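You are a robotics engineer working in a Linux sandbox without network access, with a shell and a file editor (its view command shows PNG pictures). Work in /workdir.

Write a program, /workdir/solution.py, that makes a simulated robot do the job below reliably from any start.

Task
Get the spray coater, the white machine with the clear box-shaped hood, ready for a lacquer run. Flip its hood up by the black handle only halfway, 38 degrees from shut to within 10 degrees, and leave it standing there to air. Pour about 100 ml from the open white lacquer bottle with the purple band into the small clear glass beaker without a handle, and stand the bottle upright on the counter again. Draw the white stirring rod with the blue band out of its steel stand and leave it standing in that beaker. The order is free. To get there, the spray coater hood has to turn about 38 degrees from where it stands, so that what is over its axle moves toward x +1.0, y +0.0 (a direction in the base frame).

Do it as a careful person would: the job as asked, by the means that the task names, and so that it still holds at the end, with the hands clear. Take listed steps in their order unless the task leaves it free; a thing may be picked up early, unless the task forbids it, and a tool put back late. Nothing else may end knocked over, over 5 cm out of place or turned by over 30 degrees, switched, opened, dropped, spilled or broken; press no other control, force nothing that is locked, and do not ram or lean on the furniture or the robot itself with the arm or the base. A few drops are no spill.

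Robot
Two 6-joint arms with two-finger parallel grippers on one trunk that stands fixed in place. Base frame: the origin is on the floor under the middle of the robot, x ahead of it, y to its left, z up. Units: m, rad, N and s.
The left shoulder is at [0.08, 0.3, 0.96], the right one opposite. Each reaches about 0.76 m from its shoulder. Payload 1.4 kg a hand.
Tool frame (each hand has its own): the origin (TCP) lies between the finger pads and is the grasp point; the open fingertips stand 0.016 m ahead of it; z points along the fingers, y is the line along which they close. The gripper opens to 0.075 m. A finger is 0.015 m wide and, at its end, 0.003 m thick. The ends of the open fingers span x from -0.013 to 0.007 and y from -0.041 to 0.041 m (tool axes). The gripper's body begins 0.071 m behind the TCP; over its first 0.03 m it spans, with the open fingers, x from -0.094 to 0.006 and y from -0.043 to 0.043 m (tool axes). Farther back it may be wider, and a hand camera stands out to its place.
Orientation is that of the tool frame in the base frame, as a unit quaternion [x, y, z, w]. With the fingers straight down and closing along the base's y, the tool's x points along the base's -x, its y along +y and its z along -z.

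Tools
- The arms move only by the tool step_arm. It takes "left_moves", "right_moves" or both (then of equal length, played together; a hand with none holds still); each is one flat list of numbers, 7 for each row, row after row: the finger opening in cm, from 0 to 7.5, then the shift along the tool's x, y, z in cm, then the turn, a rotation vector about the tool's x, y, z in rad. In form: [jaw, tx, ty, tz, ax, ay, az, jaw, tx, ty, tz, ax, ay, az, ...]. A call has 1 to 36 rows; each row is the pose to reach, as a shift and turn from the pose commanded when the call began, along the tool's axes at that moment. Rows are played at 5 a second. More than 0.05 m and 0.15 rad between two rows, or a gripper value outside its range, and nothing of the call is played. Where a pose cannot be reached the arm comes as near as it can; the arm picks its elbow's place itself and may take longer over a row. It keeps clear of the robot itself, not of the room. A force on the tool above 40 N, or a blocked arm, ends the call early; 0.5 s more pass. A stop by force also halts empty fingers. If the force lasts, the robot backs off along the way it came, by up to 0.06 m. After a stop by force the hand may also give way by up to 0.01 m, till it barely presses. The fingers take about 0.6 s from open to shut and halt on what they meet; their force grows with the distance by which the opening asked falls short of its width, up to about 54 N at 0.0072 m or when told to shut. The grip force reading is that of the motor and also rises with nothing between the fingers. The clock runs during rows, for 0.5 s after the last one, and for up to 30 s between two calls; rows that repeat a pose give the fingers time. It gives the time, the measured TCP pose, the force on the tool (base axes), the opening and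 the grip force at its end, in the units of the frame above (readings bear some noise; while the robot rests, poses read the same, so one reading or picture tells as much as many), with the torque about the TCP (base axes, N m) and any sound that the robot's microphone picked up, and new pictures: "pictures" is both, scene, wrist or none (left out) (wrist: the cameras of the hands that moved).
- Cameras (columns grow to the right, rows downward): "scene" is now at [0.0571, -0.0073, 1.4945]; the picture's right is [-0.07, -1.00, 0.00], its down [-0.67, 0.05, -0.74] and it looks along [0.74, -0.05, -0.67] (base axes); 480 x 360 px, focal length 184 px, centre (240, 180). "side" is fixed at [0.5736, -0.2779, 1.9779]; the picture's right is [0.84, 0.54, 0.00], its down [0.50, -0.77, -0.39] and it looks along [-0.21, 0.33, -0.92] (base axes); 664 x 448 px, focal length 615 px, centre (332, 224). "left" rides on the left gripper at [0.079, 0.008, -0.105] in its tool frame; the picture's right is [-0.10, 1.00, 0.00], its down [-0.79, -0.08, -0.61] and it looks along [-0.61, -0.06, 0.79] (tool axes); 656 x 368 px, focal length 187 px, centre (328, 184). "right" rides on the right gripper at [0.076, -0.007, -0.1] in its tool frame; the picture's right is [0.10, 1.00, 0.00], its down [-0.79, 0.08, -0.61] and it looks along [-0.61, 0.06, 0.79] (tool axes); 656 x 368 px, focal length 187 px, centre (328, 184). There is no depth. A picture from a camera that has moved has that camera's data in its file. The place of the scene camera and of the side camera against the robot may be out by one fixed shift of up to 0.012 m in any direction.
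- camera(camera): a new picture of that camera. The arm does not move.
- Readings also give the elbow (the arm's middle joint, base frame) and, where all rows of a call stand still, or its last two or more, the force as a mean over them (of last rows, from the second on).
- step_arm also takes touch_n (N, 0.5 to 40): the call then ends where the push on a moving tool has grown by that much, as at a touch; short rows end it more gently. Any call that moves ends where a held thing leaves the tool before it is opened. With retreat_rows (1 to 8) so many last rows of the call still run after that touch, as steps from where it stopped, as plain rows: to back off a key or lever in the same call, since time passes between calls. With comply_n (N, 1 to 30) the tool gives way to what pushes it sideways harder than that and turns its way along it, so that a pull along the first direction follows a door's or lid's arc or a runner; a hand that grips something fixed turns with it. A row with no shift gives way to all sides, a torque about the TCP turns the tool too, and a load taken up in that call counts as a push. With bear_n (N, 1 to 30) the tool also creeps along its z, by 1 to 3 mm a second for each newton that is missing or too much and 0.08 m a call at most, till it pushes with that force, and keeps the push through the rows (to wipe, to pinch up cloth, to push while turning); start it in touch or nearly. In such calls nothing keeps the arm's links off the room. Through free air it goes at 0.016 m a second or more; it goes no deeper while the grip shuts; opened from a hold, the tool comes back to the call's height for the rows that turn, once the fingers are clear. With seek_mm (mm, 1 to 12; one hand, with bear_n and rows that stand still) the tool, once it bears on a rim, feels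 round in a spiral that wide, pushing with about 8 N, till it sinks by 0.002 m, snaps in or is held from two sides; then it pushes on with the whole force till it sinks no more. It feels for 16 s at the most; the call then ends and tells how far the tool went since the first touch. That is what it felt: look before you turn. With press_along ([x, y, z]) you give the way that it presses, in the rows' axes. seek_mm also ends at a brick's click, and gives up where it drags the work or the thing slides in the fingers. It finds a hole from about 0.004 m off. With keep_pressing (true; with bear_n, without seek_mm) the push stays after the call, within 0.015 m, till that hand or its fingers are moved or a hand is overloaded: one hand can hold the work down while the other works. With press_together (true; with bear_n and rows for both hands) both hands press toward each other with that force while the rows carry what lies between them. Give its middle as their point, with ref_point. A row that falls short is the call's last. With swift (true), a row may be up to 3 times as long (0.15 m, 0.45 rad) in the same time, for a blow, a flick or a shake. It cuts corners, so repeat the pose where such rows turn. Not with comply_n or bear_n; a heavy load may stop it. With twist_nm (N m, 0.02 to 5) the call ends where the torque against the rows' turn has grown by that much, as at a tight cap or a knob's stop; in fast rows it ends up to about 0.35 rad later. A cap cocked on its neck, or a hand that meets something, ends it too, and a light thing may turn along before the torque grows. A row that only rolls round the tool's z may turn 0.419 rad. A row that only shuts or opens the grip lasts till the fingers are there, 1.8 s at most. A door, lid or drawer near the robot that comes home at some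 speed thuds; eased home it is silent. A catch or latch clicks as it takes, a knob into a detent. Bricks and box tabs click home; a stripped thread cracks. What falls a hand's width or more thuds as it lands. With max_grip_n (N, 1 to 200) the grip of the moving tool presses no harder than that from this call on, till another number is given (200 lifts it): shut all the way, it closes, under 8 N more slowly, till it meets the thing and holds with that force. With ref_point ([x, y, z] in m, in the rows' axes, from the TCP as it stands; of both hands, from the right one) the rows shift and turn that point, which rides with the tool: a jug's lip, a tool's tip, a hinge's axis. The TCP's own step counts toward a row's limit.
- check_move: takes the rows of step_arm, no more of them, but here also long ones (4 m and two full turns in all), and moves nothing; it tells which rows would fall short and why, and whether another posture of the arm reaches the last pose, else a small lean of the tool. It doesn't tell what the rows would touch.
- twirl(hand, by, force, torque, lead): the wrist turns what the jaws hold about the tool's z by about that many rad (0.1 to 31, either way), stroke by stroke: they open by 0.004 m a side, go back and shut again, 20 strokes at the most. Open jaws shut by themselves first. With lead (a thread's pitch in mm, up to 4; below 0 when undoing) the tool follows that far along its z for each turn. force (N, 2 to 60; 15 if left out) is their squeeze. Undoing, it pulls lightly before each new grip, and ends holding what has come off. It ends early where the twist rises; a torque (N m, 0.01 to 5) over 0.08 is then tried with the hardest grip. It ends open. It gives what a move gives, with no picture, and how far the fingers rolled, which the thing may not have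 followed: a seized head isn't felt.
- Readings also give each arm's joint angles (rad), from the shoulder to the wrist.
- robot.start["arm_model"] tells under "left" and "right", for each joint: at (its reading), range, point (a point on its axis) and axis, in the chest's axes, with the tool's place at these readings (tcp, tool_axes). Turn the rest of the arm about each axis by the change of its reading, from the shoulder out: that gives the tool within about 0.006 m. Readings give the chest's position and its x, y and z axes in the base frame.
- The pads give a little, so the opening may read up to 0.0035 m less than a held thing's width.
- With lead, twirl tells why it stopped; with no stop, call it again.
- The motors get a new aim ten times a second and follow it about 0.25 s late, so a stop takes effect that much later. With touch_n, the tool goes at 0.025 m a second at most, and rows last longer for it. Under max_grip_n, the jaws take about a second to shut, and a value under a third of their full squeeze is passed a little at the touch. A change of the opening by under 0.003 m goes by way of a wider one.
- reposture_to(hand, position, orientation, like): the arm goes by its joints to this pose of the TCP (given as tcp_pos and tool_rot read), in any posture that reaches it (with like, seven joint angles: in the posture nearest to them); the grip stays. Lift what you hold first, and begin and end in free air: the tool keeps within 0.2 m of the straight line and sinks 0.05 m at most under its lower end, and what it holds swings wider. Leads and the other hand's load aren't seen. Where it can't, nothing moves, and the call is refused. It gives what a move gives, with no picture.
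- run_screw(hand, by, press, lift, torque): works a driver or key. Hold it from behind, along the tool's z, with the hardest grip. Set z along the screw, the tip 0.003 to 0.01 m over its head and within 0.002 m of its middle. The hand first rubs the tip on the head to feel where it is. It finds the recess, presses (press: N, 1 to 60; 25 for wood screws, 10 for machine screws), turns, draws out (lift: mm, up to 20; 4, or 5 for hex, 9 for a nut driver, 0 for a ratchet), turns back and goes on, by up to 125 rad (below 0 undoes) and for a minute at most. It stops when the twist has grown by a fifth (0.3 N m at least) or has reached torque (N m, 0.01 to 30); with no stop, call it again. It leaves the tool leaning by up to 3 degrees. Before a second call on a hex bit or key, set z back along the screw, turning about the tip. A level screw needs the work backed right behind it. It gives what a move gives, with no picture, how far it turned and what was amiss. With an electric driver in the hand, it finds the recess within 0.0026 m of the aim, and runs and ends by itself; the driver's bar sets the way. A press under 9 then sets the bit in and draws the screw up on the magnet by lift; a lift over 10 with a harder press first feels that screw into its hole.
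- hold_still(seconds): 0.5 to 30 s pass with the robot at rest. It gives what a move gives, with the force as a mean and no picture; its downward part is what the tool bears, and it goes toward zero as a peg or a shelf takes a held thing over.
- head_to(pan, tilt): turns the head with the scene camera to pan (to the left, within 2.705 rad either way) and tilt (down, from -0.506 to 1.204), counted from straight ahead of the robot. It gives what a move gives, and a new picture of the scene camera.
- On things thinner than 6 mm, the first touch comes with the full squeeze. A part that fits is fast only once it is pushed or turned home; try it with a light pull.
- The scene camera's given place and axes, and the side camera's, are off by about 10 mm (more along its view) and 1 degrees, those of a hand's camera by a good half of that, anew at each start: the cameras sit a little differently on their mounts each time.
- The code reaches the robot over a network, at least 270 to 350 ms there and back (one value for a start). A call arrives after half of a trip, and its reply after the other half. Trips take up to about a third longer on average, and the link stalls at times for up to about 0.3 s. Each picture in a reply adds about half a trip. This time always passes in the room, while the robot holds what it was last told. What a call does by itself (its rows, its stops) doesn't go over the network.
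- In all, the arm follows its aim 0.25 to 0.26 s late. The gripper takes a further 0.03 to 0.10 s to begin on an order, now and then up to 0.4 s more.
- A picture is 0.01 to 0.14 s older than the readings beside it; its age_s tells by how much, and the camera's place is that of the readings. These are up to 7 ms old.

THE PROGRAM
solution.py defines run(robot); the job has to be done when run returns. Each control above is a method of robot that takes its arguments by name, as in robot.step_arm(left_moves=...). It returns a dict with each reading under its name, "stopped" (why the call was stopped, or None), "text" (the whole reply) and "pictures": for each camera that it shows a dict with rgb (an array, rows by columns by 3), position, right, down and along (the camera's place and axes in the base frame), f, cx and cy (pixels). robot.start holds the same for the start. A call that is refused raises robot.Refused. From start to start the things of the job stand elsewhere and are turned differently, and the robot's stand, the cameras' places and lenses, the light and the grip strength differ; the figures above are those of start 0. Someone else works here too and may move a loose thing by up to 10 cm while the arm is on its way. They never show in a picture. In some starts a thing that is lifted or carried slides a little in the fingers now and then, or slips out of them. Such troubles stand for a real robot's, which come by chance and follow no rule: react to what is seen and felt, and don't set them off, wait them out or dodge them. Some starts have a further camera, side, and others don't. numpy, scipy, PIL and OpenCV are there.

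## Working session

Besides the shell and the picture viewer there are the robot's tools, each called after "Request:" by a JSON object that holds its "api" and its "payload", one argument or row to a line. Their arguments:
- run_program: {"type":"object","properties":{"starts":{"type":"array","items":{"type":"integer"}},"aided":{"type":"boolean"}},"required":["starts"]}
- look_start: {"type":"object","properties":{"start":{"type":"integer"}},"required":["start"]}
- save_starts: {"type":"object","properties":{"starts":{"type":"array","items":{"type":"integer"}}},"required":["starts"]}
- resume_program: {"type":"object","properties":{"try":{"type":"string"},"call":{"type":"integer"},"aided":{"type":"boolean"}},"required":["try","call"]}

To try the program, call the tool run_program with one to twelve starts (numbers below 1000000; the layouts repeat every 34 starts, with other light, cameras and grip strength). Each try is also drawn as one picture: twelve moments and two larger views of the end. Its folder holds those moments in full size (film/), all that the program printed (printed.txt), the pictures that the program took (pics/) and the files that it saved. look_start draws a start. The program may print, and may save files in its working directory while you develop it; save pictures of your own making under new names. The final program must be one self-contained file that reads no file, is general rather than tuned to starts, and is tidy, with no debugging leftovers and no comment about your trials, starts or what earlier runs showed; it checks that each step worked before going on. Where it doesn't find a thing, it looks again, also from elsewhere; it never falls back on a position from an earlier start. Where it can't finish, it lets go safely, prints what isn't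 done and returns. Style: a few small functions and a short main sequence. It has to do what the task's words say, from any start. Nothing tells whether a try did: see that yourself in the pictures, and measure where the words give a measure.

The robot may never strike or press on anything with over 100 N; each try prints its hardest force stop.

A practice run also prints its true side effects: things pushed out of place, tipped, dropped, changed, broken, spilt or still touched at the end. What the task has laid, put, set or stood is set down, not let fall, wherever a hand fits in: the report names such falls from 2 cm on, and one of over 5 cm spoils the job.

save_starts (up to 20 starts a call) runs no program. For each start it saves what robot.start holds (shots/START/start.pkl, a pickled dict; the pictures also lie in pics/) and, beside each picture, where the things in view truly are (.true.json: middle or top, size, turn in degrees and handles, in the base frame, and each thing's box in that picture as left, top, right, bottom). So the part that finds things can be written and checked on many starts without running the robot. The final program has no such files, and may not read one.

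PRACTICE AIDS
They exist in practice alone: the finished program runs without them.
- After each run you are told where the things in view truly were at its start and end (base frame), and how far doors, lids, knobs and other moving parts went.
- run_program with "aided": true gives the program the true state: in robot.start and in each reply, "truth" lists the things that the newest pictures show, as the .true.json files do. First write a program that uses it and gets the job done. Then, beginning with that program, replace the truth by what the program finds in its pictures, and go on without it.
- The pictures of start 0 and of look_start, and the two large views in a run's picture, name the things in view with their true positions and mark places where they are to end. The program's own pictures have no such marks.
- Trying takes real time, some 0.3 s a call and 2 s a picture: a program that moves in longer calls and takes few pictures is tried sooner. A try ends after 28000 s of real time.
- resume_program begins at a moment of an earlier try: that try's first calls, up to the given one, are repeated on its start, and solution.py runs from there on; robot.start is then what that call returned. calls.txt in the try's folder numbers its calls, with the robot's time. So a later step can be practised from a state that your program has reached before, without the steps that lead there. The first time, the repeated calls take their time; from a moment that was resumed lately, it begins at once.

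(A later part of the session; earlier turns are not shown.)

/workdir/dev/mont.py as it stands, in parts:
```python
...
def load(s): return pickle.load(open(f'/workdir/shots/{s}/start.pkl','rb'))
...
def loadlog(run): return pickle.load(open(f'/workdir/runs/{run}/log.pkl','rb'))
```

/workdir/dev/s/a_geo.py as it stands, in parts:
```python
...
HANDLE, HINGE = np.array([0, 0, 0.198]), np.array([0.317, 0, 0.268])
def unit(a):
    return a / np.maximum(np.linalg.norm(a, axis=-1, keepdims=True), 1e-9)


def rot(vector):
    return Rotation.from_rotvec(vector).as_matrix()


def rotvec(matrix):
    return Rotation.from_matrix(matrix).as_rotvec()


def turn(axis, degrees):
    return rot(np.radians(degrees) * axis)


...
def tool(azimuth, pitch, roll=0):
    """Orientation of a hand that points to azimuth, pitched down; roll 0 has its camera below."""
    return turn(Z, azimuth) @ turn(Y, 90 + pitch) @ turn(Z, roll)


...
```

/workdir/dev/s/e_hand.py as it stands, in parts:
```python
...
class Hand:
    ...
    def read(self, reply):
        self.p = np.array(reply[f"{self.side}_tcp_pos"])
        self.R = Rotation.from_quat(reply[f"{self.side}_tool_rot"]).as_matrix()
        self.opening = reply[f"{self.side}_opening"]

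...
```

```bash
cd /workdir/dev; cat s/c_models.py; cat mont.py
```

```text
def line(start, end, n):
    return np.linspace(start, end, n + 2, axis=-2)[..., 1:-1, :]


def sides(corners, n):
    corners = np.array(corners) / 1000
    return [line(a, b, n) for a, b in zip(corners, np.roll(corners, -1, 0))]


def panel_box(x, left, right, low, high, n):
    return sides([(x, left, low), (x, right, low), (x, right, high), (x, left, high)], n)


def button(y):
    a = np.linspace(0, 2 * np.pi, 10, endpoint=False)
    return np.c_[np.full(10, 17.7), y - 9.5 * np.cos(a), 46.8 + 9.5 * np.sin(a)] / 1000


def around(view, places, height, radius, angle, n, axis=Z):
    """A stroke on round things standing at places. Each of height, radius and angle is a number or
    (from, to); angle 0 faces the camera, -1 and 1 are the left and right outline."""
    height, radius, angle = (np.linspace(*np.broadcast_to(v, 2), n)[:, None] for v in (height, radius, angle))
    axis = np.asarray(axis)[..., None, :]
    right = np.cross(axis, view.p - places[:, None])
    angle = angle * np.arccos(np.minimum(radius / np.linalg.norm(right, axis=-1, keepdims=True), 0.5))
    right = unit(right)
    return places[:, None] + height * axis + radius * (np.cos(angle) * np.cross(right, axis) + np.sin(angle) * right)


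def outline(view, places, height, radius, n, axis=Z):
    """Both sides of round things, each with the thing on its left."""
    return [around(view, places, height, radius, 1, n, axis), around(view, places, height, radius, -1, n, axis)[:, ::-1]]


def either_way(edge):
    """For an outline that may be lighter or darker than what lies behind it."""
    return np.abs(edge.reshape(len(edge), -1, 3).mean(-1)).repeat(3, 1)


def mean(parts):
    return np.concatenate(parts, -1).mean(-1)


def coater_score(view, places):
    """Display, name strip, switch, buttons and blue bed. The coater's place is under the shut hood's handle."""
    at = places[:, None]
    dark = panel_box(22, -1.6, -107.8, 31.6, 61.6, 8) + panel_box(22, 158, -158, 73.6, 84.7, 12)[::2]
    red = panel_box(18, 143, 121.7, 31.5, 63.3, 3) + [button(34), button(84)[::-1]]
    blue = sides([(64.5, 89, 92), (64.5, -89, 92), (202, -89, 92), (202, 89, 92)], 6)
    return mean([view.edge(colour, at + stroke, scale) for colour, strokes, scale in
                 ((DARK, dark, 1.5), (RED, red, 0.7), (BLUE, blue, 0.5)) for stroke in strokes])


def handle_score(view, places):
    """The black bar whose middle is at places."""
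    return mean([view.edge(DARK, s, 0.8) for s in outline(view, places, (-0.04, 0.04), 0.004, 12, Y)])


def bottle_score(view, places, axis=Z):
    def ring(height, radius, angle, n):
        return around(view, places, height, radius, angle, n, axis)

    body = outline(view, places, (0.012, 0.128), BOTTLE_R, 9, axis) + [ring(0.001, 0.0335, (-0.8, 0.8), 6)]
    body += outline(view, places, (0.143, 0.164), (0.0315, 0.0165), 3, axis)
    band = [ring(0.1045, BOTTLE_R, (-0.85, 0.85), 10), ring(0.117, BOTTLE_R, (0.85, -0.85), 10)]
    plain = [ring(0.126, BOTTLE_R, (-0.7, 0.7), 5), ring(0.15, 0.026, (-0.6, 0.6), 5), ring((0.122, 0.158), (BOTTLE_R, 0.021), 0, 5)]
    neck = ring(0.1716, 0.0148, (-1, 1), 12)
    return mean([either_way(view.edge(DARK, s, 0.25)) for s in body] + [view.edge(PURPLE, s, 0.2) for s in band]
                + [0.5 - np.abs(view.edge(DARK, s, 0.25)) for s in plain]
                + [view.ridge(DARK, neck, 0.3), view.ridge(PURPLE, neck, 0.1), view.edge(DARK, ring(BOTTLE_H, 0.0114, (-2, 1.7), 12), 0.6)])


def held_bottle_score(view, places, axis):
    """As much of the bottle as the hand that holds it sees."""
    body = outline(view, places, (0.012, 0.085), BOTTLE_R, 12, axis) + [around(view, places, 0.001, 0.0335, (-0.8, 0.8), 15, axis)]
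    band = [around(view, places, 0.1045, BOTTLE_R, (-0.85, 0.85), 15, axis), around(view, places, 0.117, BOTTLE_R, (0.85, -0.85), 6, axis)]
    return mean([either_way(view.edge(DARK, s, 0.2)) for s in body] + [view.edge(DARK, s, 0.3) for s in band])


def beaker_score(view, places):
    """The dark rim, and the ring in the bottom or the lacquer that covers it."""
    width = max(1.5, 0.005 * view.f / np.linalg.norm(places[0] - view.p))
    rim = view.ridge(DARK, around(view, places, 0.0945, 0.0344, (-2, 2), 32), 0.2)
    ring = view.ridge(DARK, around(view, places, 0.001, 0.024, (-2, 2), 32), 0.2, width)
    lacquer = outline(view, places, (0.004, 0.02), 0.033, 5) + [around(view, places, 0.003, 0.033, (-0.9, 0.9), 16)]
    return (mean([rim]) + np.maximum(mean([ring]), mean([view.edge(PURPLE, s, 0.15) for s in lacquer]))) / 2


def lacquer_level(view, place):
    """How high the purple reaches on the beaker's far wall."""
    heights = np.arange(-0.006, 0.08, 0.0005)
    wall = around(view, place + heights[:, None] * Z, 0, 0.0325, (1.3, 2.7), 24)
    counter = around(view, place[None], 0, 0.045, (-1.2, 1.2), 24)
    wet = view.sample(PURPLE, view.project(wall)) > np.nanmedian(view.sample(PURPLE, view.project(counter))) + 0.06
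    drop = np.correlate(wet.mean(1), np.repeat([0.1, -0.1], 10))
    return heights[drop.argmax() + 10] if drop.max() > 0.25 else 0


def rod_score(view, places, axis=Z):
    """The rod whose lower end is at places."""
    band = outline(view, places, (0.179, 0.192), ROD_R, 6, axis)
    ends = [around(view, places, 0.177, ROD_R, (-0.4, 0.4), 4, axis), around(view, places, 0.194, ROD_R, (0.4, -0.4), 4, axis)]
    shaft = outline(view, places, (0.075, 0.165), ROD_R, 6, axis)
    return mean([view.edge(BLUE, s, 0.5) for s in band + ends] + [either_way(view.edge(DARK, s, 0.25)) for s in shaft])


def stand_score(view, places):
    """The steel stand with the rod in it."""
    tube = outline(view, places, (0.015, 0.065), 0.01, 8)
    foot = around(view, places, 0.005, 0.028, (-1.4, 1.4), 16)
    return (mean([view.edge(DARK, s, 0.4) for s in tube] + [view.edge(BLUE, foot, 0.15)]) + rod_score(view, places + 0.008 * Z)) / 2


FINGER = np.array([(-42.4, 37.5, -32.7), (-8.8, 37.5, 16.3), (3.2, 37.5, 16.2), (4, 40, 16.4),
                   (6.9, 43.1, -14.4), (8, 50.7, -35.7)]) / 1000


def finger_score(view, shifts):
    """The outline of the open fingers, in the tool's frame."""
    return mean([-side * view.edge(DARK, line(a, b, n) * (1, side, 1) - shifts[:, None], 1.2)
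                 for side in (1, -1) for a, b, n in zip(FINGER, FINGER[1:], (14, 3, 2, 9, 8))])
import pickle,sys,cv2,numpy as np
def load(s): return pickle.load(open(f'/workdir/shots/{s}/start.pkl','rb'))
def mont(ims,cols):
    h=max(i.shape[0] for i in ims); w=max(i.shape[1] for i in ims)
    rows=(len(ims)+cols-1)//cols
    M=np.zeros((rows*h,cols*w,3),np.uint8)
    for k,i in enumerate(ims):
        r,c=divmod(k,cols); M[r*h:r*h+i.shape[0],c*w:c*w+i.shape[1]]=i
    return M
def save(n,im): cv2.imwrite(n,im[...,::-1])
def rd(p): return cv2.imread(p)[...,::-1]
def runmont(run,names,cols=3,out='/tmp/a.png',flip=True,scale=1):
    ims=[]
    for n in names:
        im=rd(f'/workdir/runs/{run}/pics/{n}.png')
        if flip and ('left' in n or 'right' in n): im=im[::-1,::-1]
        im=np.ascontiguousarray(cv2.resize(im,None,fx=scale,fy=scale,interpolation=cv2.INTER_CUBIC))
        cv2.putText(im,n,(4,14),0,0.5,(255,255,0),1); ims.append(im)
    save(out,mont(ims,cols))
def proj(c,P):
    d=np.asarray(P,float)-c['position']; z=d@c['along']
    return np.stack([c['cx']+c['f']*(d@c['right'])/z,c['cy']+c['f']*(d@c['down'])/z],-1)
def circle(c,r,n=48):
    a=np.linspace(0,2*np.pi,n+1); return np.array(c)+r*np.c_[np.cos(a),np.sin(a),0*a]
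def poly(im,uv,s,col=(0,255,0),off=0.0):
    cv2.polylines(im,[np.round(((uv+off)*s-0.5)*16).astype(np.int32)],False,col,1,cv2.LINE_AA,4)
def up(im,s): return np.ascontiguousarray(cv2.resize(im,None,fx=s,fy=s,interpolation=cv2.INTER_CUBIC))
def loadlog(run): return pickle.load(open(f'/workdir/runs/{run}/log.pkl','rb'))
```

```bash
cd /workdir/dev; for r in 007 008 009; do echo == $r; grep -n "raise_hood\|angle\|hood" ../runs/${r}_start0/notes.txt | head -50; done; cat pl.py | head -30; python3 -c "
import pickle
s=pickle.load(open('../shots/0/start.pkl','rb'))
print(s['arm_model']['left'])
import json
print(open('../shots/0/pics/000_scene.true.json').read()[:3000])
"
```

```text
== 007
5:  5 t8 raise_hood/survey/park/travel/move l p[ 251  401 1079] lag[-1 -1  1] sag[ 0.1 -0.2 -0.5] op75.0 
6:  6 t9 raise_hood/survey/park/look/picture l p[ 251  401 1079] lag[-1 -1  1] sag[-0.  -0.3 -0.3] op75.0 
10:  7 t13 raise_hood/survey/park/travel/move r p[ 249 -399 1077] lag[ 1 -1  3] sag[ 0.2 -0.4  0.1] op75.0 
11:  8 t14 raise_hood/survey/park/look/picture r p[ 249 -400 1077] lag[1 0 3] sag[ 0.2 -0.4  0.3] op75.0 
15:      spot hood 0.66 -0.2
21: 10 t25 raise_hood/travel/move l p[ 508  110 1151] lag[ 6 -2  5] sag[-0.3 -0.9 -0.3] op34.8 
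22: 11 t26 raise_hood/look/picture l p[ 508  110 1151] lag[ 5 -2  4] sag[-0.2 -0.6 -0.2] op34.8 
25: 12 t29 raise_hood/move l p[ 561   92 1115] lag[ 5 -2  2] sag[ 0.2 -0.7  0.2] op34.8 
26: 13 t30 raise_hood/look/picture l p[ 561   92 1115] lag[ 5 -2  2] sag[ 0.2 -0.6  0.2] op34.8 
29: 14 t32 raise_hood/move l p[ 601   72 1083] lag[ 4 -3  2] sag[ 0.1 -0.6  0.1] op34.8 
30: 15 t35 raise_hood/set_jaw l p[ 602   71 1086] lag[ 3 -2  0] sag[ 1.6 -0.9 -1.3] op15.9 
31: 16 t36 raise_hood/picture l p[ 602   71 1086] lag[ 3 -2  0] sag[ 1.6 -0.9 -1.3] op16.0 
32:      hood 0.1
33: 17 t38 raise_hood/move l p[ 601   71 1087] lag[-6 -2 42] sag[ 0.3 -5.8 -2.8] op15.3 
34:      hood 0.4
35: 18 t39 raise_hood/move l p[ 599   71 1097] lag[-12  -2  77] sag[-0.6 -9.8 -3.5] op15.4 
36:      hood 2.1
37: 19 t41 raise_hood/move l p[ 594   71 1135] lag[-14  -3  84] sag[ -1.2 -11.1  -2.8] op15.0 
38:      hood 8.9
39: 20 t42 raise_hood/move l p[ 593   72 1157] lag[-15  -3 107] sag[ -3.6 -15.7  -2.8] op14.2 
40:      hood 12.9
41: 21 t45 raise_hood/move l p[ 594   71 1181] lag[-13  -3 128] sag[ -4.3 -21.6  -3.6] op12.3 stopped in row 4 (left hand): the arm was blocked (hand on something outside); the commanded pose is now the measured one
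42: 22 t49 raise_hood/let_go/move l p[ 594   74 1120] lag[ 1 -3 60] sag[ 0.8 -7.5 -1.5] op11.9 
43: 23 t50 raise_hood/let_go/set_jaw l p[ 588   79 1104] lag[ 6 -7 77] sag[ -2.  -10.1  -1.7] op34.8 
44: 24 t53 raise_hood/let_go/move l p[ 518  119 1061] lag[15 -8 82] sag[ -4.7 -13.3  -1.8] op34.8 heard: click
51:      spot hood 0.65 -0.2
201:      spot hood 0.65 -0.2
== 008
15:      spot hood 0.66 -0.4
31:      angle 0.3 pitch 30 [11.1, -6.2, 2.3] [0.07, 0.18, 0.16] [-0.0]
33:      angle 0.5 pitch 30 [8.5, -1.6, -2.7] [-0.11, 0.17, 0.17] [0.0]
35:      angle 1.0 pitch 30 [-0.2, 3.8, -13.8] [-0.16, 0.03, 0.2] [0.4]
37:      angle 2.8 pitch 30 [14.0, -5.2, -6.4] [-0.35, 0.2, 0.15] [2.1]
39:      angle 7.4 pitch 29 [-2.9, 2.6, -11.3] [-0.41, -0.11, 0.01] [6.7]
41:      angle 9.1 pitch 29 [-8.3, 6.1, -14.5] [-0.46, 0.09, 0.29] [8.4]
43:      angle 12.7 pitch 29 [-4.1, 0.8, -8.6] [-0.36, 0.25, 0.44] [11.9]
45:      angle 15.8 pitch 28 [-17.4, 8.0, -15.1] [-0.46, 0.08, 0.41] [14.9]
47:      angle 21.0 pitch 25 [-7.0, 0.4, -4.9] [-0.25, 0.17, 0.42] [24.8]
49:      angle 25.2 pitch 21 [-5.3, -1.6, 1.5] [-0.37, 0.18, 0.15] [24.9]
59:      spot hood 0.77 18.4
== 009
5:  5 t9 raise_hood/survey/park/travel/move l p[ 251  401 1080] lag[-1 -1  1] sag[-0.  -0.3 -0.6] op75.0 
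6:  6 t10 raise_hood/survey/park/look/picture l p[ 251  401 1079] lag[-1 -1  1] sag[-0.2 -0.4 -0.4] op75.0 
10:  7 t13 raise_hood/survey/park/travel/move r p[ 249 -399 1077] lag[ 1 -1  3] sag[ 0.3 -0.2  0.2] op75.0 
11:  8 t14 raise_hood/survey/park/look/picture r p[ 249 -399 1077] lag[ 1 -1  3] sag[ 0.3 -0.3  0.3] op75.0 
15:      spot hood 0.67 -0.5
21: 10 t25 raise_hood/travel/move l p[ 499   65 1157] lag[ 1 -2 -1] sag[-0.2 -0.1  0.2] op35.2 
22: 11 t26 raise_hood/look/picture l p[ 499   65 1156] lag[ 1 -2 -1] sag[-0.2 -0.1  0.2] op35.2 
25: 12 t29 raise_hood/move l p[ 551   74 1107] lag[ 4 -1  2] sag[-0.1 -0.5  0.1] op35.2 
26: 13 t30 raise_hood/look/picture l p[ 551   74 1108] lag[ 4 -1  2] sag[-0.1 -0.5  0. ] op35.2 
29: 14 t33 raise_hood/move l p[ 597   76 1080] lag[ 4 -1  1] sag[-0.2 -0.8 -0.1] op35.2 
30: 15 t36 raise_hood/set_jaw l p[ 598   76 1081] lag[2 0 1] sag[-0.  -0.2  0. ] op9.5 
31:      hood -0.2 aim -0.5
32: 16 t38 raise_hood/move l p[ 598   74 1081] lag[-5  3 25] sag[-0.1 -2.8  0.2] op9.5 
33:      hood -0.0 aim 4.5
34: 17 t40 raise_hood/move l p[ 598   74 1082] lag[-8  3 53] sag[-0.5 -6.2 -0.3] op9.5 
35:      hood 0.0 aim 9.5
36: 18 t41 raise_hood/move l p[ 597   74 1088] lag[-7  3 75] sag[-1.5 -9.4 -0.2] op9.9 
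37:      hood 1.1 aim 14.5
38: 19 t43 raise_hood/move l p[ 594   74 1107] lag[-2  3 84] sag[ -3.5 -12.    0.6] op11.3 
39:      hood 4.5 aim 19.5
40: 20 t45 raise_hood/move l p[ 595   75 1112] lag[  2   1 107] sag[ -6.  -16.3   0.3] op12.3 
41:      hood 5.4 aim 24.5
42: 21 t47 raise_hood/move l p[ 594   75 1109] lag[ 10   2 137] sag[ -8.4 -22.3   0.6] op13.2 stopped in row 4 (left hand): the arm was blocked (hand on something outside); the commanded pose is now the measured one
43: 22 t48 raise_hood/let_go/move l p[ 594   75 1110] lag[ 0  0 20] sag[-0.8 -2.   0. ] op13.8 
44: 23 t50 raise_hood/let_go/set_jaw l p[ 595   74 1118] lag[-1  1 12] sag[-0.8 -1.   0.3] op29.9 
45: 24 t53 raise_hood/let_go/move l p[ 530   75 1142] lag[-5 -1 -4] sag[-0.5  1.6  0.4] op29.6 
52:      spot hood 0.79 5.5
190:      spot hood 0.79 5.5
238:      spot hood 0.79 5.6
exec(open('/workdir/dev/s/a_geo.py').read())
from mont import *; from summ import truth
import time
def joint_room(model,chest,p,R):
    free=np.ptp(model['range'],axis=1)>0
    at,span,points,axes=(np.array(model[k])[free] for k in('at','range','point','axis'))
    q=np.zeros((len(p),6))
    for _ in range(25):
        M,t,P,A=np.eye(3)[None],np.array(chest)[None],[],[]
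        for point,axis,angle in zip(points,axes,q.T):
            P.append(np.broadcast_to(M@point+t,p.shape)); A.append(np.broadcast_to(M@axis,p.shape))
            M=M@rot(angle[:,None]*axis); t=P[-1]-M@point
        tcp=M@model['tcp']+t; A=np.stack(A,1)
        e=np.c_[p-tcp,0.2*rotvec(R@model['tool_axes']@M.transpose(0,2,1))]
        J=np.concatenate([np.cross(A,tcp[:,None]-np.stack(P,1)),0.2*A],-1)
        dq=np.linalg.solve(J@J.transpose(0,2,1)+1e-4*np.eye(6),J@e[...,None])[...,0]
        q=np.clip(q+dq/np.maximum(1,np.abs(dq).max(1,keepdims=True)/0.4),*(span.T-at))
    return np.minimum(at+q-span[:,0],span[:,1]-at-q).min(1)-20*np.linalg.norm(e,axis=1),at+q
FB=np.array([(-3,2,10,7),(-8,4,-8,12),(-4,7,-35,13),(-30,7,-35,13),(-8,12,-62,16),(-44,12,-60,16),(-80,12,-64,16)])/1000
BB=np.array([(-18,22,-93,26),(-70,22,-93,26),(-44,0,-125,34),(-44,0,-170,40),(-44,0,-215,50),(82,0,-110,22),(35,0,-125,15)])/1000
def hand_balls(o):
    h=np.r_[FB+(0,o/2,0,0),BB]; return np.r_[h,h[h[:,1]>0]*(1,-1,1,1)]
def box(P,lo,hi):
    d=np.maximum(np.array(lo)-P,P-np.array(hi)); return np.linalg.norm(np.maximum(d,0),axis=-1)+np.minimum(d.max(-1),0)
def post(P,r,h):
    return box(np.stack([np.hypot(P[...,0],P[...,1]),P[...,2]],-1),(-1,-1),(r,h))
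def dist(W,P,skip=()):
    C=P-W['coater']; H=(C-HINGE)@turn(Y,W['hood'])+HINGE
    D=dict(counter=box(C,(-.2,-2,-1),(1,2,0)),base=box(C,(.012,-.168,0),(.33,.168,.09)),left=box(C,(.04,.2,0),(1,2,.25)),right=box(C,(.1,-2,0),(1,-.17,.27)),
      hood=box(H,(.032,-.162,.09),(.32,.162,.27)),handle=box(H,(-.005,-.055,.193),(.035,.055,.203)))
{'at': [-0.00052, 0.13003, 0.0, 2.04832, 0.97512, 1.56486, -0.00593], 'range': [[-2.58309, 3.01942], [-1.53589, 2.05949], [0.0, 0.0], [0.03491, 3.05433], [-1.53589, 1.53589], [0.03491, 3.10669], [-2.05949, 2.05949]], 'point': [[0.06, 0.3, -0.0409], [0.08, 0.3, 0.0], [0.08, 0.3, 0.0], [0.1142, 0.3, 0.2618], [0.3496, 0.3001, 0.1711], [0.3883, 0.3002, 0.0967], [0.3483, 0.3, 0.0619]], 'axis': [[0.0, 0.0, -1.0], [-0.0006, 1.0, 0.0], [0.0, 0.0, 0.0], [-0.0006, 1.0, 0.0], [-0.0006, 1.0, 0.0], [0.9999, 0.0006, -0.012], [0.012, 0.0059, 0.9999]], 'slides': [False, False, False, False, False, False, False], 'tcp': [0.3028, 0.2994, -0.0686], 'tool_axes': [[-0.9999, 0.0054, 0.0119], [0.0053, 1.0, -0.006], [-0.012, -0.0059, -0.9999]]}
{"time_s": 0.0, "things": [{"name": "spray coater hood", "centre": [0.727, 0.07, 1.112], "handles": [[0.586, 0.07, 1.098]], "moves": "turns", "axis": [0.0, 1.0, 0.0], "pivot": [0.903, 0.07, 1.168], "now": -0.0, "shut_open": [0.0, 75.0], "box": [157, 104, 254, 178]}, {"name": "lacquer bottle", "centre": [0.433, -0.146, 0.994], "size": [0.072, 0.072, 0.188], "yaw": -60.0, "tilt": 0, "foot_top_z": [0.9, 1.088], "box": [261, 188, 287, 235]}, {"name": "lab beaker", "centre": [0.476, 0.059, 0.947], "size": [0.075, 0.071, 0.095], "yaw": -90.0, "tilt": 0, "foot_top_z": [0.9, 0.995], "box": [201, 196, 224, 228]}, {"name": "wash counter", "top": [0.5, -0.1, 0.9], "size": [2.2, 0.17], "yaw": -90.0}, {"name": "stirring rod", "centre":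 [0.445, 0.174, 1.008], "size": [0.008, 0.008, 0.2], "yaw": -180.0, "tilt": 0, "foot_top_z": [0.908, 1.108], "box": [166, 188, 179, 218]}, {"name": "stirring rod stand", "centre": [0.445, 0.174, 0.937], "size": [0.056, 0.056, 0.075], "yaw": -180.0, "tilt": 0, "foot_top_z": [0.9, 0.975], "box": [174, 214, 190, 236]}, {"name": "lid", "centre": [0.52, -0.26, 0.908], "size": [0.034, 0.034, 0.016], "yaw": -180.0, "tilt": 0, "foot_top_z": [0.9, 0.916], "box": [291, 201, 300, 210]}, {"name": "potting mould", "centre": [0.5, 0.482, 0.925], "size": [0.056, 0.056, 0.05], "yaw": -90.0, "tilt": 0, "foot_top_z": [0.9, 0.95]}, {"name": "spray coater power switch", "centre": [0.603, 0.202, 0.946], "handles": [[0.599, 0.202, 0.935]], "moves": "turns", "axis": [0.0, 1.0, 0.0], "pivot": [0.605, 0.202, 0.946], "now": -7.0, "shut_open": [-7.0, 7.0]}, {"name": "spray coater start button", "centre": [0.604, 0.154, 0.946], "handles": [[0.6, 0.154, 0.946]], "moves": "slides", "axis": [1.0, 0.0, 0.0], "now": -0.0, "shut_open": [0.0, 0.003]}, {"name": "spray coater stop button", "centre": [0.604, 0.104, 0.946], "handles": [[0.6, 0.104, 0.946]], "moves": "slides", "axis": [1.0, 0.0, 0.0], "now": -0.0, "shut_open": [0.0, 0.003]}, {"name": "measuring jug", "centre": [0.5, 0.642, 0.972], "size": [0.173, 0.12, 0.145], "yaw": -90.0, "tilt": 0, "foot_top_z": [0.9, 1.045], "handles": [[0.5, 0.562, 0.98]], "box": [0, 184, 71, 229]}, {"name": "wash cupboard second door", "centre": [0.41, 0.365, 0.493], "handles": [[0.367, 0.56, 0.74]], "moves": "turns", "axis": [0.0, 0.0, 1.0], "pivot": [0.401, 0.122, 0.0], "now": 0.0, "shut_open": [0.0, 95.0], "box": [61, 247, 216, 309]}, {"name": "vacuum chamber pump switch", "centre": [0.633, 0.552, 0.943], "handles": [[0.629, 0.552, 0.933]], "moves": "turns", "axis": [0.0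, 1.0, 0.0], "pivot": [0.635, 0.552, 0.944], "now": -7.0, "shut_open": [-7.0, 7.0], "box": [90, 186, 99, 191]}, {"name": "wash cupboard third door", "centre": [0.41, -0.125, 0.493], "handles": [[0.367, -0.32, 0.74]], "moves": "turns", "axis": [0.0, 0.0, -1.0], "pivot": [0.401, 0.118, 0.0], "now": 0.0, "shut_open": [0.0, 95.0], "box": [200, 240, 320, 303]}, {"name": "vacuum chamber power switch", "centre": [0.633, 0.596, 0.943], "handles": [[0.629, 0.596, 0.933
```

```bash
cd /workdir/dev; cat > t44.py <<'EOF'
from pl import *
np.set_printoptions(precision=1,suppress=True,linewidth=200)
class Arm:
    def __init__(self, start, side):
        model = start["arm_model"][side]
        free = np.ptp(model["range"], axis=1) > 0
        self.at, self.span, self.points, self.axes = (np.array(model[key])[free] for key in ("at", "range", "point", "axis"))
        self.chest, self.tcp, self.tool = np.array(start["chest position"]), model["tcp"], np.transpose(model["tool_axes"])
    def forward(self, q):
        M, t, pivots, hinges = np.tile(np.eye(3), (len(q), 1, 1)), self.chest, [], []
        for point, axis, angle in zip(self.points, self.axes, (q - self.at).T):
            pivots.append(M @ point + t); hinges.append(M @ axis)
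            M = M @ rot(angle[:, None] * axis); t = pivots[-1] - M @ point
        p, hinges = M @ self.tcp + t, np.stack(hinges, 1)
        return p, M @ self.tool, np.concatenate([np.cross(hinges, p[:, None] - np.stack(pivots, 1)), 0.2 * hinges], -1)
    def solve(self, p, R):
        q = np.tile(self.at, (len(p), 1))
        for _ in range(25):
            at, S, J = self.forward(q)
            error = np.c_[p - at, 0.2 * rotvec(R @ S.transpose(0, 2, 1))]
            step = np.linalg.solve(J @ J.transpose(0, 2, 1) + 1e-4 * np.eye(6), J @ error[..., None])[..., 0]
            q = np.clip(q + step / np.maximum(1, np.abs(step).max(1, keepdims=True) / 0.4), *self.span.T)
        return q, np.minimum(q - self.span[:, 0], self.span[:, 1] - q).min(1) - 20 * np.linalg.norm(error, axis=1)
K=np.array([80,80,80,10,10,10.])
if __name__=='__main__':
  s=load(0)
  for hx,hy,side in ((.586,.07,'left'),(.636,.07,'left'),(.636,-.02,'left'),(.586,-.02,'left')):
    A=Arm(s,side); C0=np.array([hx,hy,.9])
    for az in (15,0,-20,-40):
      print(hx,hy,'az',az)
      for th in (0,10,20,30,38):
        P=C0+HINGE+turn(Y,th)@(HANDLE-HINGE); t=unit(np.cross(Y,P-C0-HINGE))
        pits=np.arange(-30,61,10)
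        q,room=A.solve(np.tile(P,(len(pits),1)),np.array([turn(Y,p)@tool(az,0,90) for p in pits]))
        J=A.forward(q)[2][:,:,:3]; Cc=J.transpose(0,2,1)@(J/K[:,None]); 
        lag=11/(np.linalg.solve(Cc,np.tile(t,(len(q),1))[...,None])[...,0]@t)
        F=np.linalg.solve(Cc,(lag[:,None]*t)[...,None])[...,0]
        print('  ',th,' '.join('%3d:%3.0f/%2.0fN/e%2.0f'%(p,1000*l,np.linalg.norm(f),np.degrees(e)) if r>0 else ' '*15 for p,l,r,f,e in zip(pits,lag,room,F,q[:,2])))
EOF
python3 t44.py; python3 t43.py 008_start0 15 27
```

```text
0.586 0.07 az 15
   0                 -20: 80/11N/e86 -10: 77/12N/e88   0: 74/12N/e85  10: 73/13N/e76  20: 71/13N/e61  30: 67/13N/e34                                                
   10 -30: 64/14N/e79 -20: 71/13N/e84 -10: 75/12N/e84   0: 76/12N/e78  10: 77/12N/e66  20: 76/11N/e44                                                                
   20 -30: 41/15N/e73 -20: 47/15N/e76 -10: 52/15N/e74   0: 54/15N/e64  10: 54/14N/e45                                                                                
   30 -30: 27/14N/e60 -20: 30/14N/e61 -10: 33/14N/e55   0: 34/14N/e36                                                                                                
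   38 -30: 20/13N/e39 -20: 22/13N/e37 -10: 23/13N/e14                                                                                                                
0.586 0.07 az 0
   0                 -20: 98/11N/e100 -10: 93/14N/e101   0: 82/16N/e98  10: 72/17N/e90  20: 65/16N/e79  30: 62/15N/e62  40: 60/13N/e34                                
   10 -30: 57/18N/e96 -20: 71/18N/e98 -10: 87/16N/e97   0: 98/12N/e91  10:100/11N/e81  20: 95/12N/e66  30: 86/12N/e43                                                
   20 -30: 31/17N/e90 -20: 37/19N/e91 -10: 47/19N/e87   0: 60/18N/e79  10: 74/16N/e66  20: 82/13N/e42                                                                
   30 -30: 18/15N/e79 -20: 21/16N/e78 -10: 26/16N/e72   0: 34/16N/e60  10: 44/16N/e34                                                                                
   38 -30: 12/13N/e65 -20: 14/14N/e62 -10: 18/14N/e52   0: 24/14N/e26                                                                                                
0.586 0.07 az -20
   0 -30:102/18N/e109 -20:123/11N/e112 -10:108/21N/e112   0: 76/27N/e109  10: 60/24N/e102  20: 55/20N/e92  30: 56/17N/e79  40: 57/15N/e61  50: 58/13N/e30                
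   10 -30: 47/24N/e108 -20: 64/27N/e110 -10: 96/26N/e108   0:127/14N/e102  10:126/13N/e94  20:111/15N/e82  30: 98/14N/e65  40: 86/13N/e39                                
   20 -30: 20/20N/e103 -20: 24/23N/e102 -10: 36/25N/e98   0: 61/24N/e91  10: 94/19N/e80  20:113/13N/e63  30:111/11N/e36                                                
   30 -30:  9/16N/e92 -20: 11/17N/e90 -10: 18/19N/e84   0: 32/19N/e73  10: 52/18N/e57  20: 72/15N/e16                                                                
   38 -30:  5/14N/e79 -20:  7/15N/e76 -10: 12/15N/e67   0: 23/16N/e52  10: 36/15N/e14                                                                                
0.586 0.07 az -40
   0 -30:111/19N/e113 -20:134/11N/e115 -10:109/27N/e115   0: 72/32N/e112  10: 57/28N/e106  20: 54/23N/e98  30: 55/19N/e87  40: 57/16N/e73  50: 59/14N/e53  60: 59/13N/e16
   10 -30: 46/27N/e112 -20: 62/32N/e113 -10: 98/32N/e111   0:139/15N/e106  10:138/13N/e98  20:120/16N/e88  30:105/15N/e75  40: 93/14N/e56  50: 82/12N/e14                
   20 -30: 17/21N/e106 -20: 21/25N/e105 -10: 33/28N/e101   0: 61/27N/e94  10: 99/21N/e85  20:122/14N/e71  30:122/11N/e52  40:108/11N/e18                                
   30 -30:  8/17N/e94 -20: 10/18N/e92 -10: 17/20N/e86   0: 32/20N/e77  10: 55/19N/e64  20: 78/16N/e42  30: 92/14N/e25                                                
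   38 -30:  4/15N/e81 -20:  6/15N/e77 -10: 12/16N/e70   0: 23/16N/e57  10: 39/16N/e32                                                                                
0.636 0.07 az 15
   0 -30: 93/11N/e61 -20: 93/11N/e69 -10: 89/12N/e72   0: 86/12N/e69  10: 83/13N/e58  20: 80/13N/e36                                                                
   10 -30: 69/15N/e62 -20: 77/15N/e68 -10: 83/13N/e68   0: 86/13N/e61  10: 86/12N/e45  20: 84/12N/e25                                                                
   20 -30: 42/16N/e54 -20: 47/16N/e58 -10: 53/16N/e55   0: 56/15N/e42  10: 57/15N/e25                                                                                
   30 -30: 25/14N/e29 -20: 28/14N/e33 -10: 31/14N/e14                                                                                                                
   38                                                                                                                                                                
0.636 0.07 az 0
   0 -30:103/13N/e81 -20:111/11N/e86 -10:105/14N/e87   0: 91/18N/e84  10: 80/18N/e76  20: 73/17N/e62  30: 71/15N/e38                                                
   10 -30: 60/19N/e81 -20: 74/20N/e84 -10: 93/18N/e83   0:108/13N/e78  10:111/11N/e66  20:106/11N/e47                                                                
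   20 -30: 30/18N/e75 -20: 36/19N/e76 -10: 46/20N/e73   0: 61/19N/e64  10: 76/17N/e46  20: 86/14N/e25                                                                
   30 -30: 16/15N/e61 -20: 19/16N/e61 -10: 24/17N/e54   0: 33/17N/e35  10: 44/16N/e26                                                                                
   38 -30: 11/13N/e40 -20: 12/14N/e36 -10: 16/14N/e10                                                                                                                
0.636 0.07 az -20
   0 -30:112/19N/e94 -20:135/11N/e99 -10:115/25N/e99   0: 79/30N/e96  10: 64/26N/e89  20: 61/21N/e78  30: 63/17N/e62  40: 65/15N/e35                                
   10 -30: 46/25N/e94 -20: 60/30N/e97 -10: 94/30N/e95   0:134/16N/e90  10:138/12N/e80  20:123/14N/e66  30:109/14N/e44                                                
   20 -30: 18/20N/e89 -20: 20/23N/e89 -10: 31/26N/e85   0: 57/26N/e77  10: 93/21N/e65  20:115/14N/e43  30:117/11N/e25                                                
   30 -30:  7/16N/e77 -20:  9/18N/e75 -10: 15/19N/e69   0: 29/19N/e57  10: 50/18N/e31                                                                                
   38 -30:  4/14N/e61 -20:  5/15N/e58 -10: 10/15N/e47   0: 20/15N/e14                                                                                                
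0.636 0.07 az -40
   0 -30:120/20N/e98 -20:143/11N/e102 -10:112/32N/e102   0: 73/35N/e99  10: 60/29N/e93  20: 59/23N/e84  30: 62/19N/e71  40: 65/16N/e52  50: 67/14N/e20                
   10 -30: 44/28N/e98 -20: 57/35N/e99 -10: 92/37N/e98   0:142/19N/e93  10:147/12N/e85  20:130/15N/e73  30:115/15N/e56  40:102/13N/e14                                
   20 -30: 15/22N/e91 -20: 17/25N/e91 -10: 28/28N/e88   0: 56/28N/e81  10: 95/23N/e70  20:121/15N/e53  30:120/12N/e14                                                
   30 -30:  6/17N/e79 -20:  7/19N/e77 -10: 14/20N/e71   0: 29/20N/e61  10: 51/19N/e42  20: 72/18N/e31                                                                
   38 -30:  3/15N/e63 -20:  4/15N/e59 -10: 10/16N/e50   0: 21/16N/e26                                                                                                
0.636 -0.02 az 15
   0                 -20: 97/11N/e18 -10: 92/11N/e34   0: 90/11N/e25  10: 86/11N/e25                                                                                
   10                 -20: 77/14N/e14 -10: 80/13N/e20   0: 79/13N/e25                                                                                                
   20                                                                                                                                                                
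   30                                                                                                                                                                
   38                                                                                                                                                                
0.636 -0.02 az 0
   0 -30:105/13N/e53 -20:112/11N/e62 -10:108/12N/e64   0:100/14N/e60  10: 93/15N/e48  20: 88/14N/e14                                                                
   10 -30: 66/18N/e54 -20: 78/18N/e60 -10: 91/16N/e59   0:101/14N/e51  10:103/12N/e28  20:102/11N/e30                                                                
   20 -30: 35/17N/e45 -20: 41/18N/e49 -10: 49/18N/e44   0: 56/18N/e20                                                                                                
   30                 -20: 22/15N/e20                                                                                                                                
   38                                                                                                                                                                
0.636 -0.02 az -20
   0 -30:116/18N/e77 -20:136/11N/e82 -10:124/20N/e82   0: 95/26N/e79  10: 79/24N/e71  20: 74/20N/e58  30: 75/17N/e31                                                
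   10 -30: 50/25N/e77 -20: 64/29N/e80 -10: 94/28N/e78   0:128/18N/e72  10:138/11N/e61  20:128/12N/e40  30:112/13N/e25                                                
   20 -30: 20/20N/e70 -20: 23/23N/e71 -10: 34/25N/e67   0: 57/24N/e57  10: 85/20N/e37  20:108/15N/e28                                                                
   30 -30:  8/16N/e55 -20: 10/17N/e54 -10: 16/18N/e45   0: 28/18N/e14  10: 43/19N/e34                                                                                
   38 -30:  4/14N/e27 -20:  6/15N/e14 -10: 11/15N/e31                                                                                                                
0.636 -0.02 az -40
   0 -30:124/24N/e85 -20:151/11N/e89 -10:118/36N/e89   0: 77/39N/e86  10: 66/31N/e80  20: 66/24N/e70  30: 70/20N/e54  40: 76/16N/e18                                
   10 -30: 39/31N/e85 -20: 48/39N/e86 -10: 82/43N/e85   0:140/24N/e80  10:155/11N/e71  20:141/14N/e57  30:127/14N/e32                                                
   20 -30: 12/23N/e78 -20: 13/26N/e78 -10: 23/29N/e74   0: 51/29N/e66  10: 91/24N/e53  20:117/17N/e23                                                                
   30 -30:  3/18N/e63 -20:  5/19N/e61 -10: 12/20N/e54   0: 26/20N/e39                                                                                                
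   38 -30:  1/15N/e42 -20:  3/16N/e36 -10:  9/16N/e10                                                                                                                
0.586 -0.02 az 15
   0                 -20: 84/11N/e55 -10: 79/11N/e61   0: 78/11N/e57  10: 79/11N/e40  20: 75/12N/e26                                                                
   10                 -20: 75/13N/e53 -10: 76/12N/e56   0: 72/12N/e47  10: 67/13N/e14                                                                                
   20                 -20: 52/15N/e41 -10: 54/14N/e39   0: 49/14N/e14                                                                                                
   30                                                                                                                                                                
   38                                                                                                                                                                
0.586 -0.02 az 0
   0 -30: 94/12N/e73 -20: 98/11N/e79 -10: 95/12N/e80   0: 88/14N/e77  10: 82/14N/e68  20: 77/14N/e51  30: 72/13N/e18                                                
   10 -30: 63/17N/e73 -20: 75/16N/e77 -10: 86/15N/e76   0: 92/13N/e70  10: 95/12N/e56  20: 91/11N/e24                                                                
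   20 -30: 36/17N/e66 -20: 43/17N/e69 -10: 51/17N/e65   0: 59/17N/e54  10: 64/15N/e26                                                                                
   30 -30: 22/15N/e52 -20: 25/15N/e52 -10: 29/15N/e43   0: 33/15N/e 9                                                                                                
   38 -30: 15/13N/e18 -20: 17/13N/e14                                                                                                                                
0.586 -0.02 az -20
   0 -30:106/17N/e92 -20:123/11N/e96 -10:114/17N/e96   0: 89/23N/e93  10: 74/22N/e86  20: 67/19N/e75  30: 66/17N/e59  40: 67/14N/e28                                
   10 -30: 51/23N/e92 -20: 68/25N/e94 -10: 95/23N/e92   0:122/15N/e86  10:126/11N/e77  20:117/13N/e62  30:104/13N/e37                                                
   20 -30: 23/19N/e86 -20: 27/22N/e86 -10: 40/24N/e82   0: 62/23N/e74  10: 88/19N/e60  20:104/14N/e35                                                                
   30 -30: 11/16N/e74 -20: 13/17N/e72 -10: 20/18N/e66   0: 32/18N/e52  10: 48/17N/e14                                                                                
   38 -30:  6/14N/e59 -20:  8/15N/e55 -10: 13/15N/e43   0: 22/15N/e22                                                                                                
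0.586 -0.02 az -40
   0 -30:116/21N/e100 -20:141/11N/e103 -10:116/29N/e103   0: 78/34N/e100  10: 63/29N/e94  20: 61/23N/e85  30: 62/19N/e74  40: 65/16N/e57  50: 68/14N/e26                
   10 -30: 44/29N/e99 -20: 58/35N/e100 -10: 93/35N/e98   0:140/19N/e94  10:146/12N/e86  20:130/15N/e75  30:116/15N/e60  40:104/13N/e33                                
   20 -30: 15/22N/e93 -20: 18/26N/e92 -10: 30/28N/e89   0: 58/28N/e82  10: 96/23N/e71  20:122/15N/e56  30:123/12N/e23  40:120/11N/e33                                
   30 -30:  6/17N/e81 -20:  8/19N/e79 -10: 15/20N/e73   0: 30/21N/e62  10: 53/19N/e45                                                                                
   38 -30:  3/15N/e66 -20:  5/16N/e62 -10: 11/16N/e53   0: 22/17N/e33                                                                                                
15 q [ 30.  29.  67.  27. 101. -78.] dq [-0.1  0.7 -0.8 -0.5  0.2 -0. ] tau [-0.4 -1.1  0.4  0.6  0.4  0.1] [-5.2, 3.0, 0.3] [-0.05, -0.13, -0.04] 20.6 [-0.0]
16 q [ 30.  29.  69.  26. 101. -78.] dq [ 0.3 -1.8 -0.2  0.1  1.2 -0.5] tau [ 0.6  0.5 -2.1 -1.9 -0.5 -0.3] [11.1, -6.2, 2.3] [0.07, 0.18, 0.16] 20.4 [-0.0]
17 q [ 31.  29.  69.  26. 101. -78.] dq [ 0.5 -3.  -1.3 -0.   2.1 -1.3] tau [-1.3  2.7  0.4 -0.5 -0.1  0.1] [8.5, -1.6, -2.7] [-0.11, 0.17, 0.17] 20.5 [0.0]
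18 q [ 31.  29.  68.  27. 101. -79.] dq [ 0.8 -3.8 -2.5 -0.6  2.6 -1.9] tau [-2.2  7.5  6.2  2.8  0.1  0.8] [-0.2, 3.8, -13.8] [-0.16, 0.03, 0.2] 20.8 [0.4]
19 q [ 31.  29.  66.  29. 102. -79.] dq [ 0.7 -3.8 -3.3 -2.5  2.8 -3.2] tau [-0.6  5.7  1.4 -0.8 -0.9  0.3] [14.0, -5.2, -6.4] [-0.35, 0.2, 0.15] 21.2 [2.1]
20 q [ 31.  29.  59.  35. 102. -79.] dq [ 0.5 -3.1 -2.3 -5.5  2.7 -3.7] tau [-0.7  5.4  4.8  2.3 -0.3  0.8] [-2.9, 2.6, -11.3] [-0.41, -0.11, 0.01] 20.4 [6.7]
21 q [ 31.  29.  57.  36. 102. -79.] dq [ 0.3 -3.  -2.7 -8.3  2.8 -5.1] tau [-1.6  6.1  6.6  3.9  0.2  1.3] [-8.3, 6.1, -14.5] [-0.46, 0.09, 0.29] 20.7 [8.4]
22 q [ 31.  32.  48.  43. 102. -80.] dq [  0.   -2.   -3.2 -10.3   2.1  -5.6] tau [ 0.1  4.1  3.7  2.1 -0.2  1. ] [-4.1, 0.8, -8.6] [-0.36, 0.25, 0.44] 21.7 [11.9]
23 q [ 31.  35.  39.  48. 103. -81.] dq [ -0.4  -1.3  -3.4 -13.2   1.6  -6.2] tau [-0.7  4.2  6.   5.1  0.4  1.6] [-17.4, 8.0, -15.1] [-0.46, 0.08, 0.41] 23.7 [14.9]
24 q [ 31.  43.  20.  56. 103. -83.] dq [ -0.7   0.7  -6.  -12.1   0.7  -5.5] tau [ 1.   1.3  1.6  1.7 -0.   0.8] [-7.0, 0.4, -4.9] [-0.25, 0.17, 0.42] 20.9 [24.8]
25 q [ 31.  43.  17.  55. 103. -83.] dq [ -1.2  -2.3   4.1 -19.8  -0.1  -7.6] tau [ 1.9 -1.9 -0.9  0.  -0.3  0.5] [-5.3, -1.6, 1.5] [-0.37, 0.18, 0.15] 20.6 [24.9]
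26 q [ 31.  36.  32.  47. 104. -83.] dq [ -0.3   6.3 -14.5   7.6  -0.2  -0.3] tau [ 0.2 -0.2 -0.   0.  -0.   0.2] [-1.7, 0.3, -0.8] [-0.16, -0.23, 0.01] 20.5 [22.7]
```

```bash
cd /workdir/dev; cat > t45.py <<'EOF'
import re
from t44 import *
np.set_printoptions(precision=1,suppress=True,linewidth=200)
run=sys.argv[1]; L=loadlog(run)
N={int(l[:3]):l for l in open(f'../runs/{run}/notes.txt') if re.match(r'\s*\d+ t\d',l)}
for i in range(int(sys.argv[2]),int(sys.argv[3])):
    r=L[i-1][1]
    if i not in N: continue
    s='left' if ' l p[' in N[i] else 'right'; A=Arm(L[0][1],s)
    lag,sag=[np.array(x.split(),float) for x in re.findall(r'(?:lag|sag)\[([^\]]*)\]',N[i])]
    p=np.array(r[s+'_tcp_pos']); R=Rotation.from_quat(r[s+'_tool_rot']).as_matrix()
    q,rm=A.solve(np.array([p,p+lag/1000]),np.array([R,rot(np.radians(sag))@R]))
    J=A.forward(q)[2][0]; J[:,3:]*=5; tau=K*(q[1]-q[0])
    F=np.linalg.lstsq(J[:,:3]/np.sqrt(K)[:,None],tau/np.sqrt(K),rcond=None)[0]
    now=[x['now'] for x in r.get('truth',[]) if 'hood' in x['name']]
    th=np.radians((now[0] if now else 0)-12.45)
    print(i,'q',np.degrees(q[0]).round(),'dq',np.degrees(q[1]-q[0]).round(1),'F',F,'ft %.1f'%(F@[np.sin(th),0,np.cos(th)]),'res',tau-J[:,:3]@F,now,'lag',round(np.linalg.norm(lag)),'op',r[s+'_opening'])
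EOF
python3 t45.py 007_start0 16 22; python3 t45.py 008_start0 15 27;  python3 t45.py 009_start0 15 24; grep -n "stopped" ../runs/009_start0/calls.txt | head -3
```

```text
16 q [ 26.  29.  65.  35.  87. -92.] dq [ 0.1  0.6 -0.7  0.   0.2 -2.2] F [ 1.7 -0.7 -0.4] ft -0.8 res [ 0.1  0.4 -0.9  0.2  0.1 -0.3] [-0.0] lag 4 op 0.016
17 q [ 26.  27.  69.  31.  87. -92.] dq [ 0.3 -3.6  0.  -1.3 -0.5 -3.8] F [-7.4  1.8  5.8] ft 7.3 res [-0.3 -0.8  1.9 -0.1 -0.1 -0.6] [0.0] lag 42 op 0.0153
18 q [ 26.  26.  69.  30.  86. -93.] dq [ 0.5 -5.6 -1.8 -1.3 -0.6 -4.8] F [-12.5   3.2  10.1] ft 12.3 res [-0.5 -0.4  0.7  0.1 -0.2 -0.8] [1.5] lag 78 op 0.0154
19 q [ 26.  23.  68.  30.  85. -94.] dq [ 0.8 -4.8 -3.3 -2.  -0.1 -4.4] F [-11.1   2.5   9.4] ft 10.1 res [-0.   0.4 -1.   0.3  0.  -0.6] [8.3] lag 85 op 0.015
20 q [ 26.  23.  66.  30.  86. -94.] dq [ 0.7 -5.4 -2.9 -7.  -0.6 -4.3] F [-8.6  1.5 10.3] ft 10.4 res [-0.2 -0.1  0.3  0.1 -0.1 -0.5] [12.1] lag 108 op 0.0142
21 q [ 26.  22.  63.  30.  86. -91.] dq [  0.3  -4.9  -2.8 -13.1  -1.7  -6.4] F [-1.6 -1.  10.8] ft 10.6 res [-0.5 -0.5  1.1 -0.  -0.2 -0.7] [16.9] lag 129 op 0.0123
15 q [ 30.  29.  67.  27. 101. -78.] dq [-0.1  0.7 -0.8 -0.5  0.2 -0. ] F [ 2.2 -0.5 -0.4] ft -0.8 res [ 0.2  0.5 -1.1  0.1  0.1  0. ] [-0.0] lag 4 op 0.0097
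16 q [ 30.  29.  69.  26. 101. -78.] dq [ 0.3 -1.8 -0.2  0.1  1.2 -0.5] F [-4.8  1.3  3. ] ft 3.9 res [-0.  -0.2  0.6 -0.1 -0.  -0.1] [-0.0] lag 21 op 0.0097
17 q [ 31.  29.  69.  26. 101. -78.] dq [ 0.5 -3.  -1.3 -0.   2.1 -1.3] F [-7.9  2.   5.8] ft 7.4 res [ 0.   0.  -0.1  0.  -0.  -0.2] [0.0] lag 43 op 0.0097
18 q [ 31.  29.  68.  27. 101. -79.] dq [ 0.8 -3.8 -2.5 -0.6  2.6 -1.9] F [-9.4  2.1  8.1] ft 9.9 res [ 0.   0.4 -0.9  0.2  0.  -0.3] [0.4] lag 62 op 0.0097
19 q [ 31.  29.  66.  29. 102. -79.] dq [ 0.7 -3.8 -3.3 -2.5  2.8 -3.2] F [-7.4  1.6  8.8] ft 10.0 res [ 0.2  0.6 -1.4  0.3  0.1 -0.4] [2.1] lag 75 op 0.0098
20 q [ 31.  29.  59.  35. 102. -79.] dq [ 0.5 -3.1 -2.3 -5.5  2.7 -3.7] F [-2.7  0.6  7.4] ft 7.7 res [ 0.3  0.2 -0.1  0.1  0.1 -0.4] [6.7] lag 71 op 0.0098
21 q [ 31.  29.  57.  36. 102. -79.] dq [ 0.3 -3.  -2.7 -8.3  2.8 -5.1] F [ 0.4 -0.1  8.1] ft 8.0 res [ 0.4  0.3 -0.3  0.1  0.2 -0.6] [8.4] lag 84 op 0.0098
22 q [ 31.  32.  48.  43. 102. -80.] dq [  0.   -2.   -3.2 -10.3   2.1  -5.6] F [ 4.4 -1.2  7.7] ft 7.7 res [ 0.4  0.7 -1.2  0.2  0.1 -0.6] [11.9] lag 86 op 0.0103
23 q [ 31.  35.  39.  48. 103. -81.] dq [ -0.4  -1.3  -3.4 -13.2   1.6  -6.2] F [ 8.6 -2.1  7.9] ft 8.3 res [ 0.3  0.9 -1.5  0.2  0.1 -0.6] [14.9] lag 91 op 0.0107
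24 q [ 31.  43.  20.  56. 103. -83.] dq [ -0.7   0.7  -6.  -12.1   0.7  -5.5] F [10.2 -2.4  7.6] ft 9.6 res [ 0.1  2.9 -6.   0.5  0.  -0.4] [24.8] lag 84 op 0.0097
25 q [ 31.  43.  17.  55. 103. -83.] dq [ -1.2  -2.3   4.1 -19.8  -0.1  -7.6] F [16.7 -3.4  7.2] ft 10.6 res [ 0.2 -3.5  7.4 -0.4  0.1 -0.7] [24.9] lag 83 op 0.0098
26 q [ 31.  36.  32.  47. 104. -83.] dq [ -0.3   6.3 -14.5   7.6  -0.2  -0.3] F [ 2.3 -0.4  1.4] ft 1.8 res [ -0.1   9.1 -19.8   1.8  -0.1   0. ] [22.7] lag 12 op 0.0097
15 q [ 24.  28.  66.  37. 110. 102.] dq [-0.1  0.4 -0.6  0.  -0.  -0.1] F [ 0.8 -0.2 -0.1] ft -0.3 res [-0.   0.4 -0.8  0.1 -0.  -0. ] [-0.0] lag 2 op 0.0095
16 q [ 25.  26.  71.  31. 110. 101.] dq [ 0.2 -2.6  0.2 -0.4  1.  -0.6] F [-6.   2.4  4.1] ft 5.3 res [ 0.2 -0.5  1.4 -0.2  0.1 -0.1] [0.0] lag 26 op 0.0095
17 q [ 25.  24.  75.  27. 111. 100.] dq [ 0.4 -4.5 -0.6 -1.4  1.3 -1.9] F [-11.    4.    7.8] ft 10.0 res [ 0.2 -0.5  1.4 -0.3  0.1 -0.3] [0.0] lag 54 op 0.0095
18 q [ 25.  23.  78.  23. 112.  98.] dq [ 0.4 -5.2 -1.6 -3.3  1.5 -2.4] F [-12.    4.3   9.6] ft 11.8 res [ 0.2 -0.2  0.7 -0.2  0.1 -0.5] [1.0] lag 75 op 0.0099
19 q [ 25.  21.  78.  20. 112.  95.] dq [ 0.3 -4.5 -1.7 -6.7  1.6 -1.6] F [-7.3  2.8  8.8] ft 9.7 res [ 0.2 -0.3  0.9 -0.2  0.1 -0.5] [4.4] lag 84 op 0.0113
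20 q [ 25.  21.  79.  19. 113.  92.] dq [  0.1  -4.3  -2.6 -11.    0.9  -1.4] F [-2.7  1.   9.6] ft 9.8 res [ 0.  -0.2  0.5 -0.2  0.  -0.6] [5.4] lag 107 op 0.0123
21 q [ 25.  21.  79.  19. 113.  90.] dq [ -0.4  -3.6  -4.2 -16.7   0.7  -1.8] F [ 5.  -1.3 10.5] ft 9.8 res [-0.1  0.1 -0.4 -0.1 -0.  -0.8] [5.3] lag 137 op 0.0132
22 q [ 25.  22.  75.  24. 113.  90.] dq [ 0.  -0.7 -1.7  0.3  0.1 -0.1] F [-2.1  0.8  2.2] ft 2.5 res [-0.   0.6 -1.6  0.2 -0.  -0.1] [5.3] lag 20 op 0.0138
23 q [ 25.  22.  74.  24. 113.  90.] dq [-0.  -0.6 -0.9  0.4  0.1  0.4] F [-2.   0.8  1.5] ft 1.7 res [-0.   0.3 -0.8  0.1 -0.   0.1] [5.3] lag 12 op 0.0299
```

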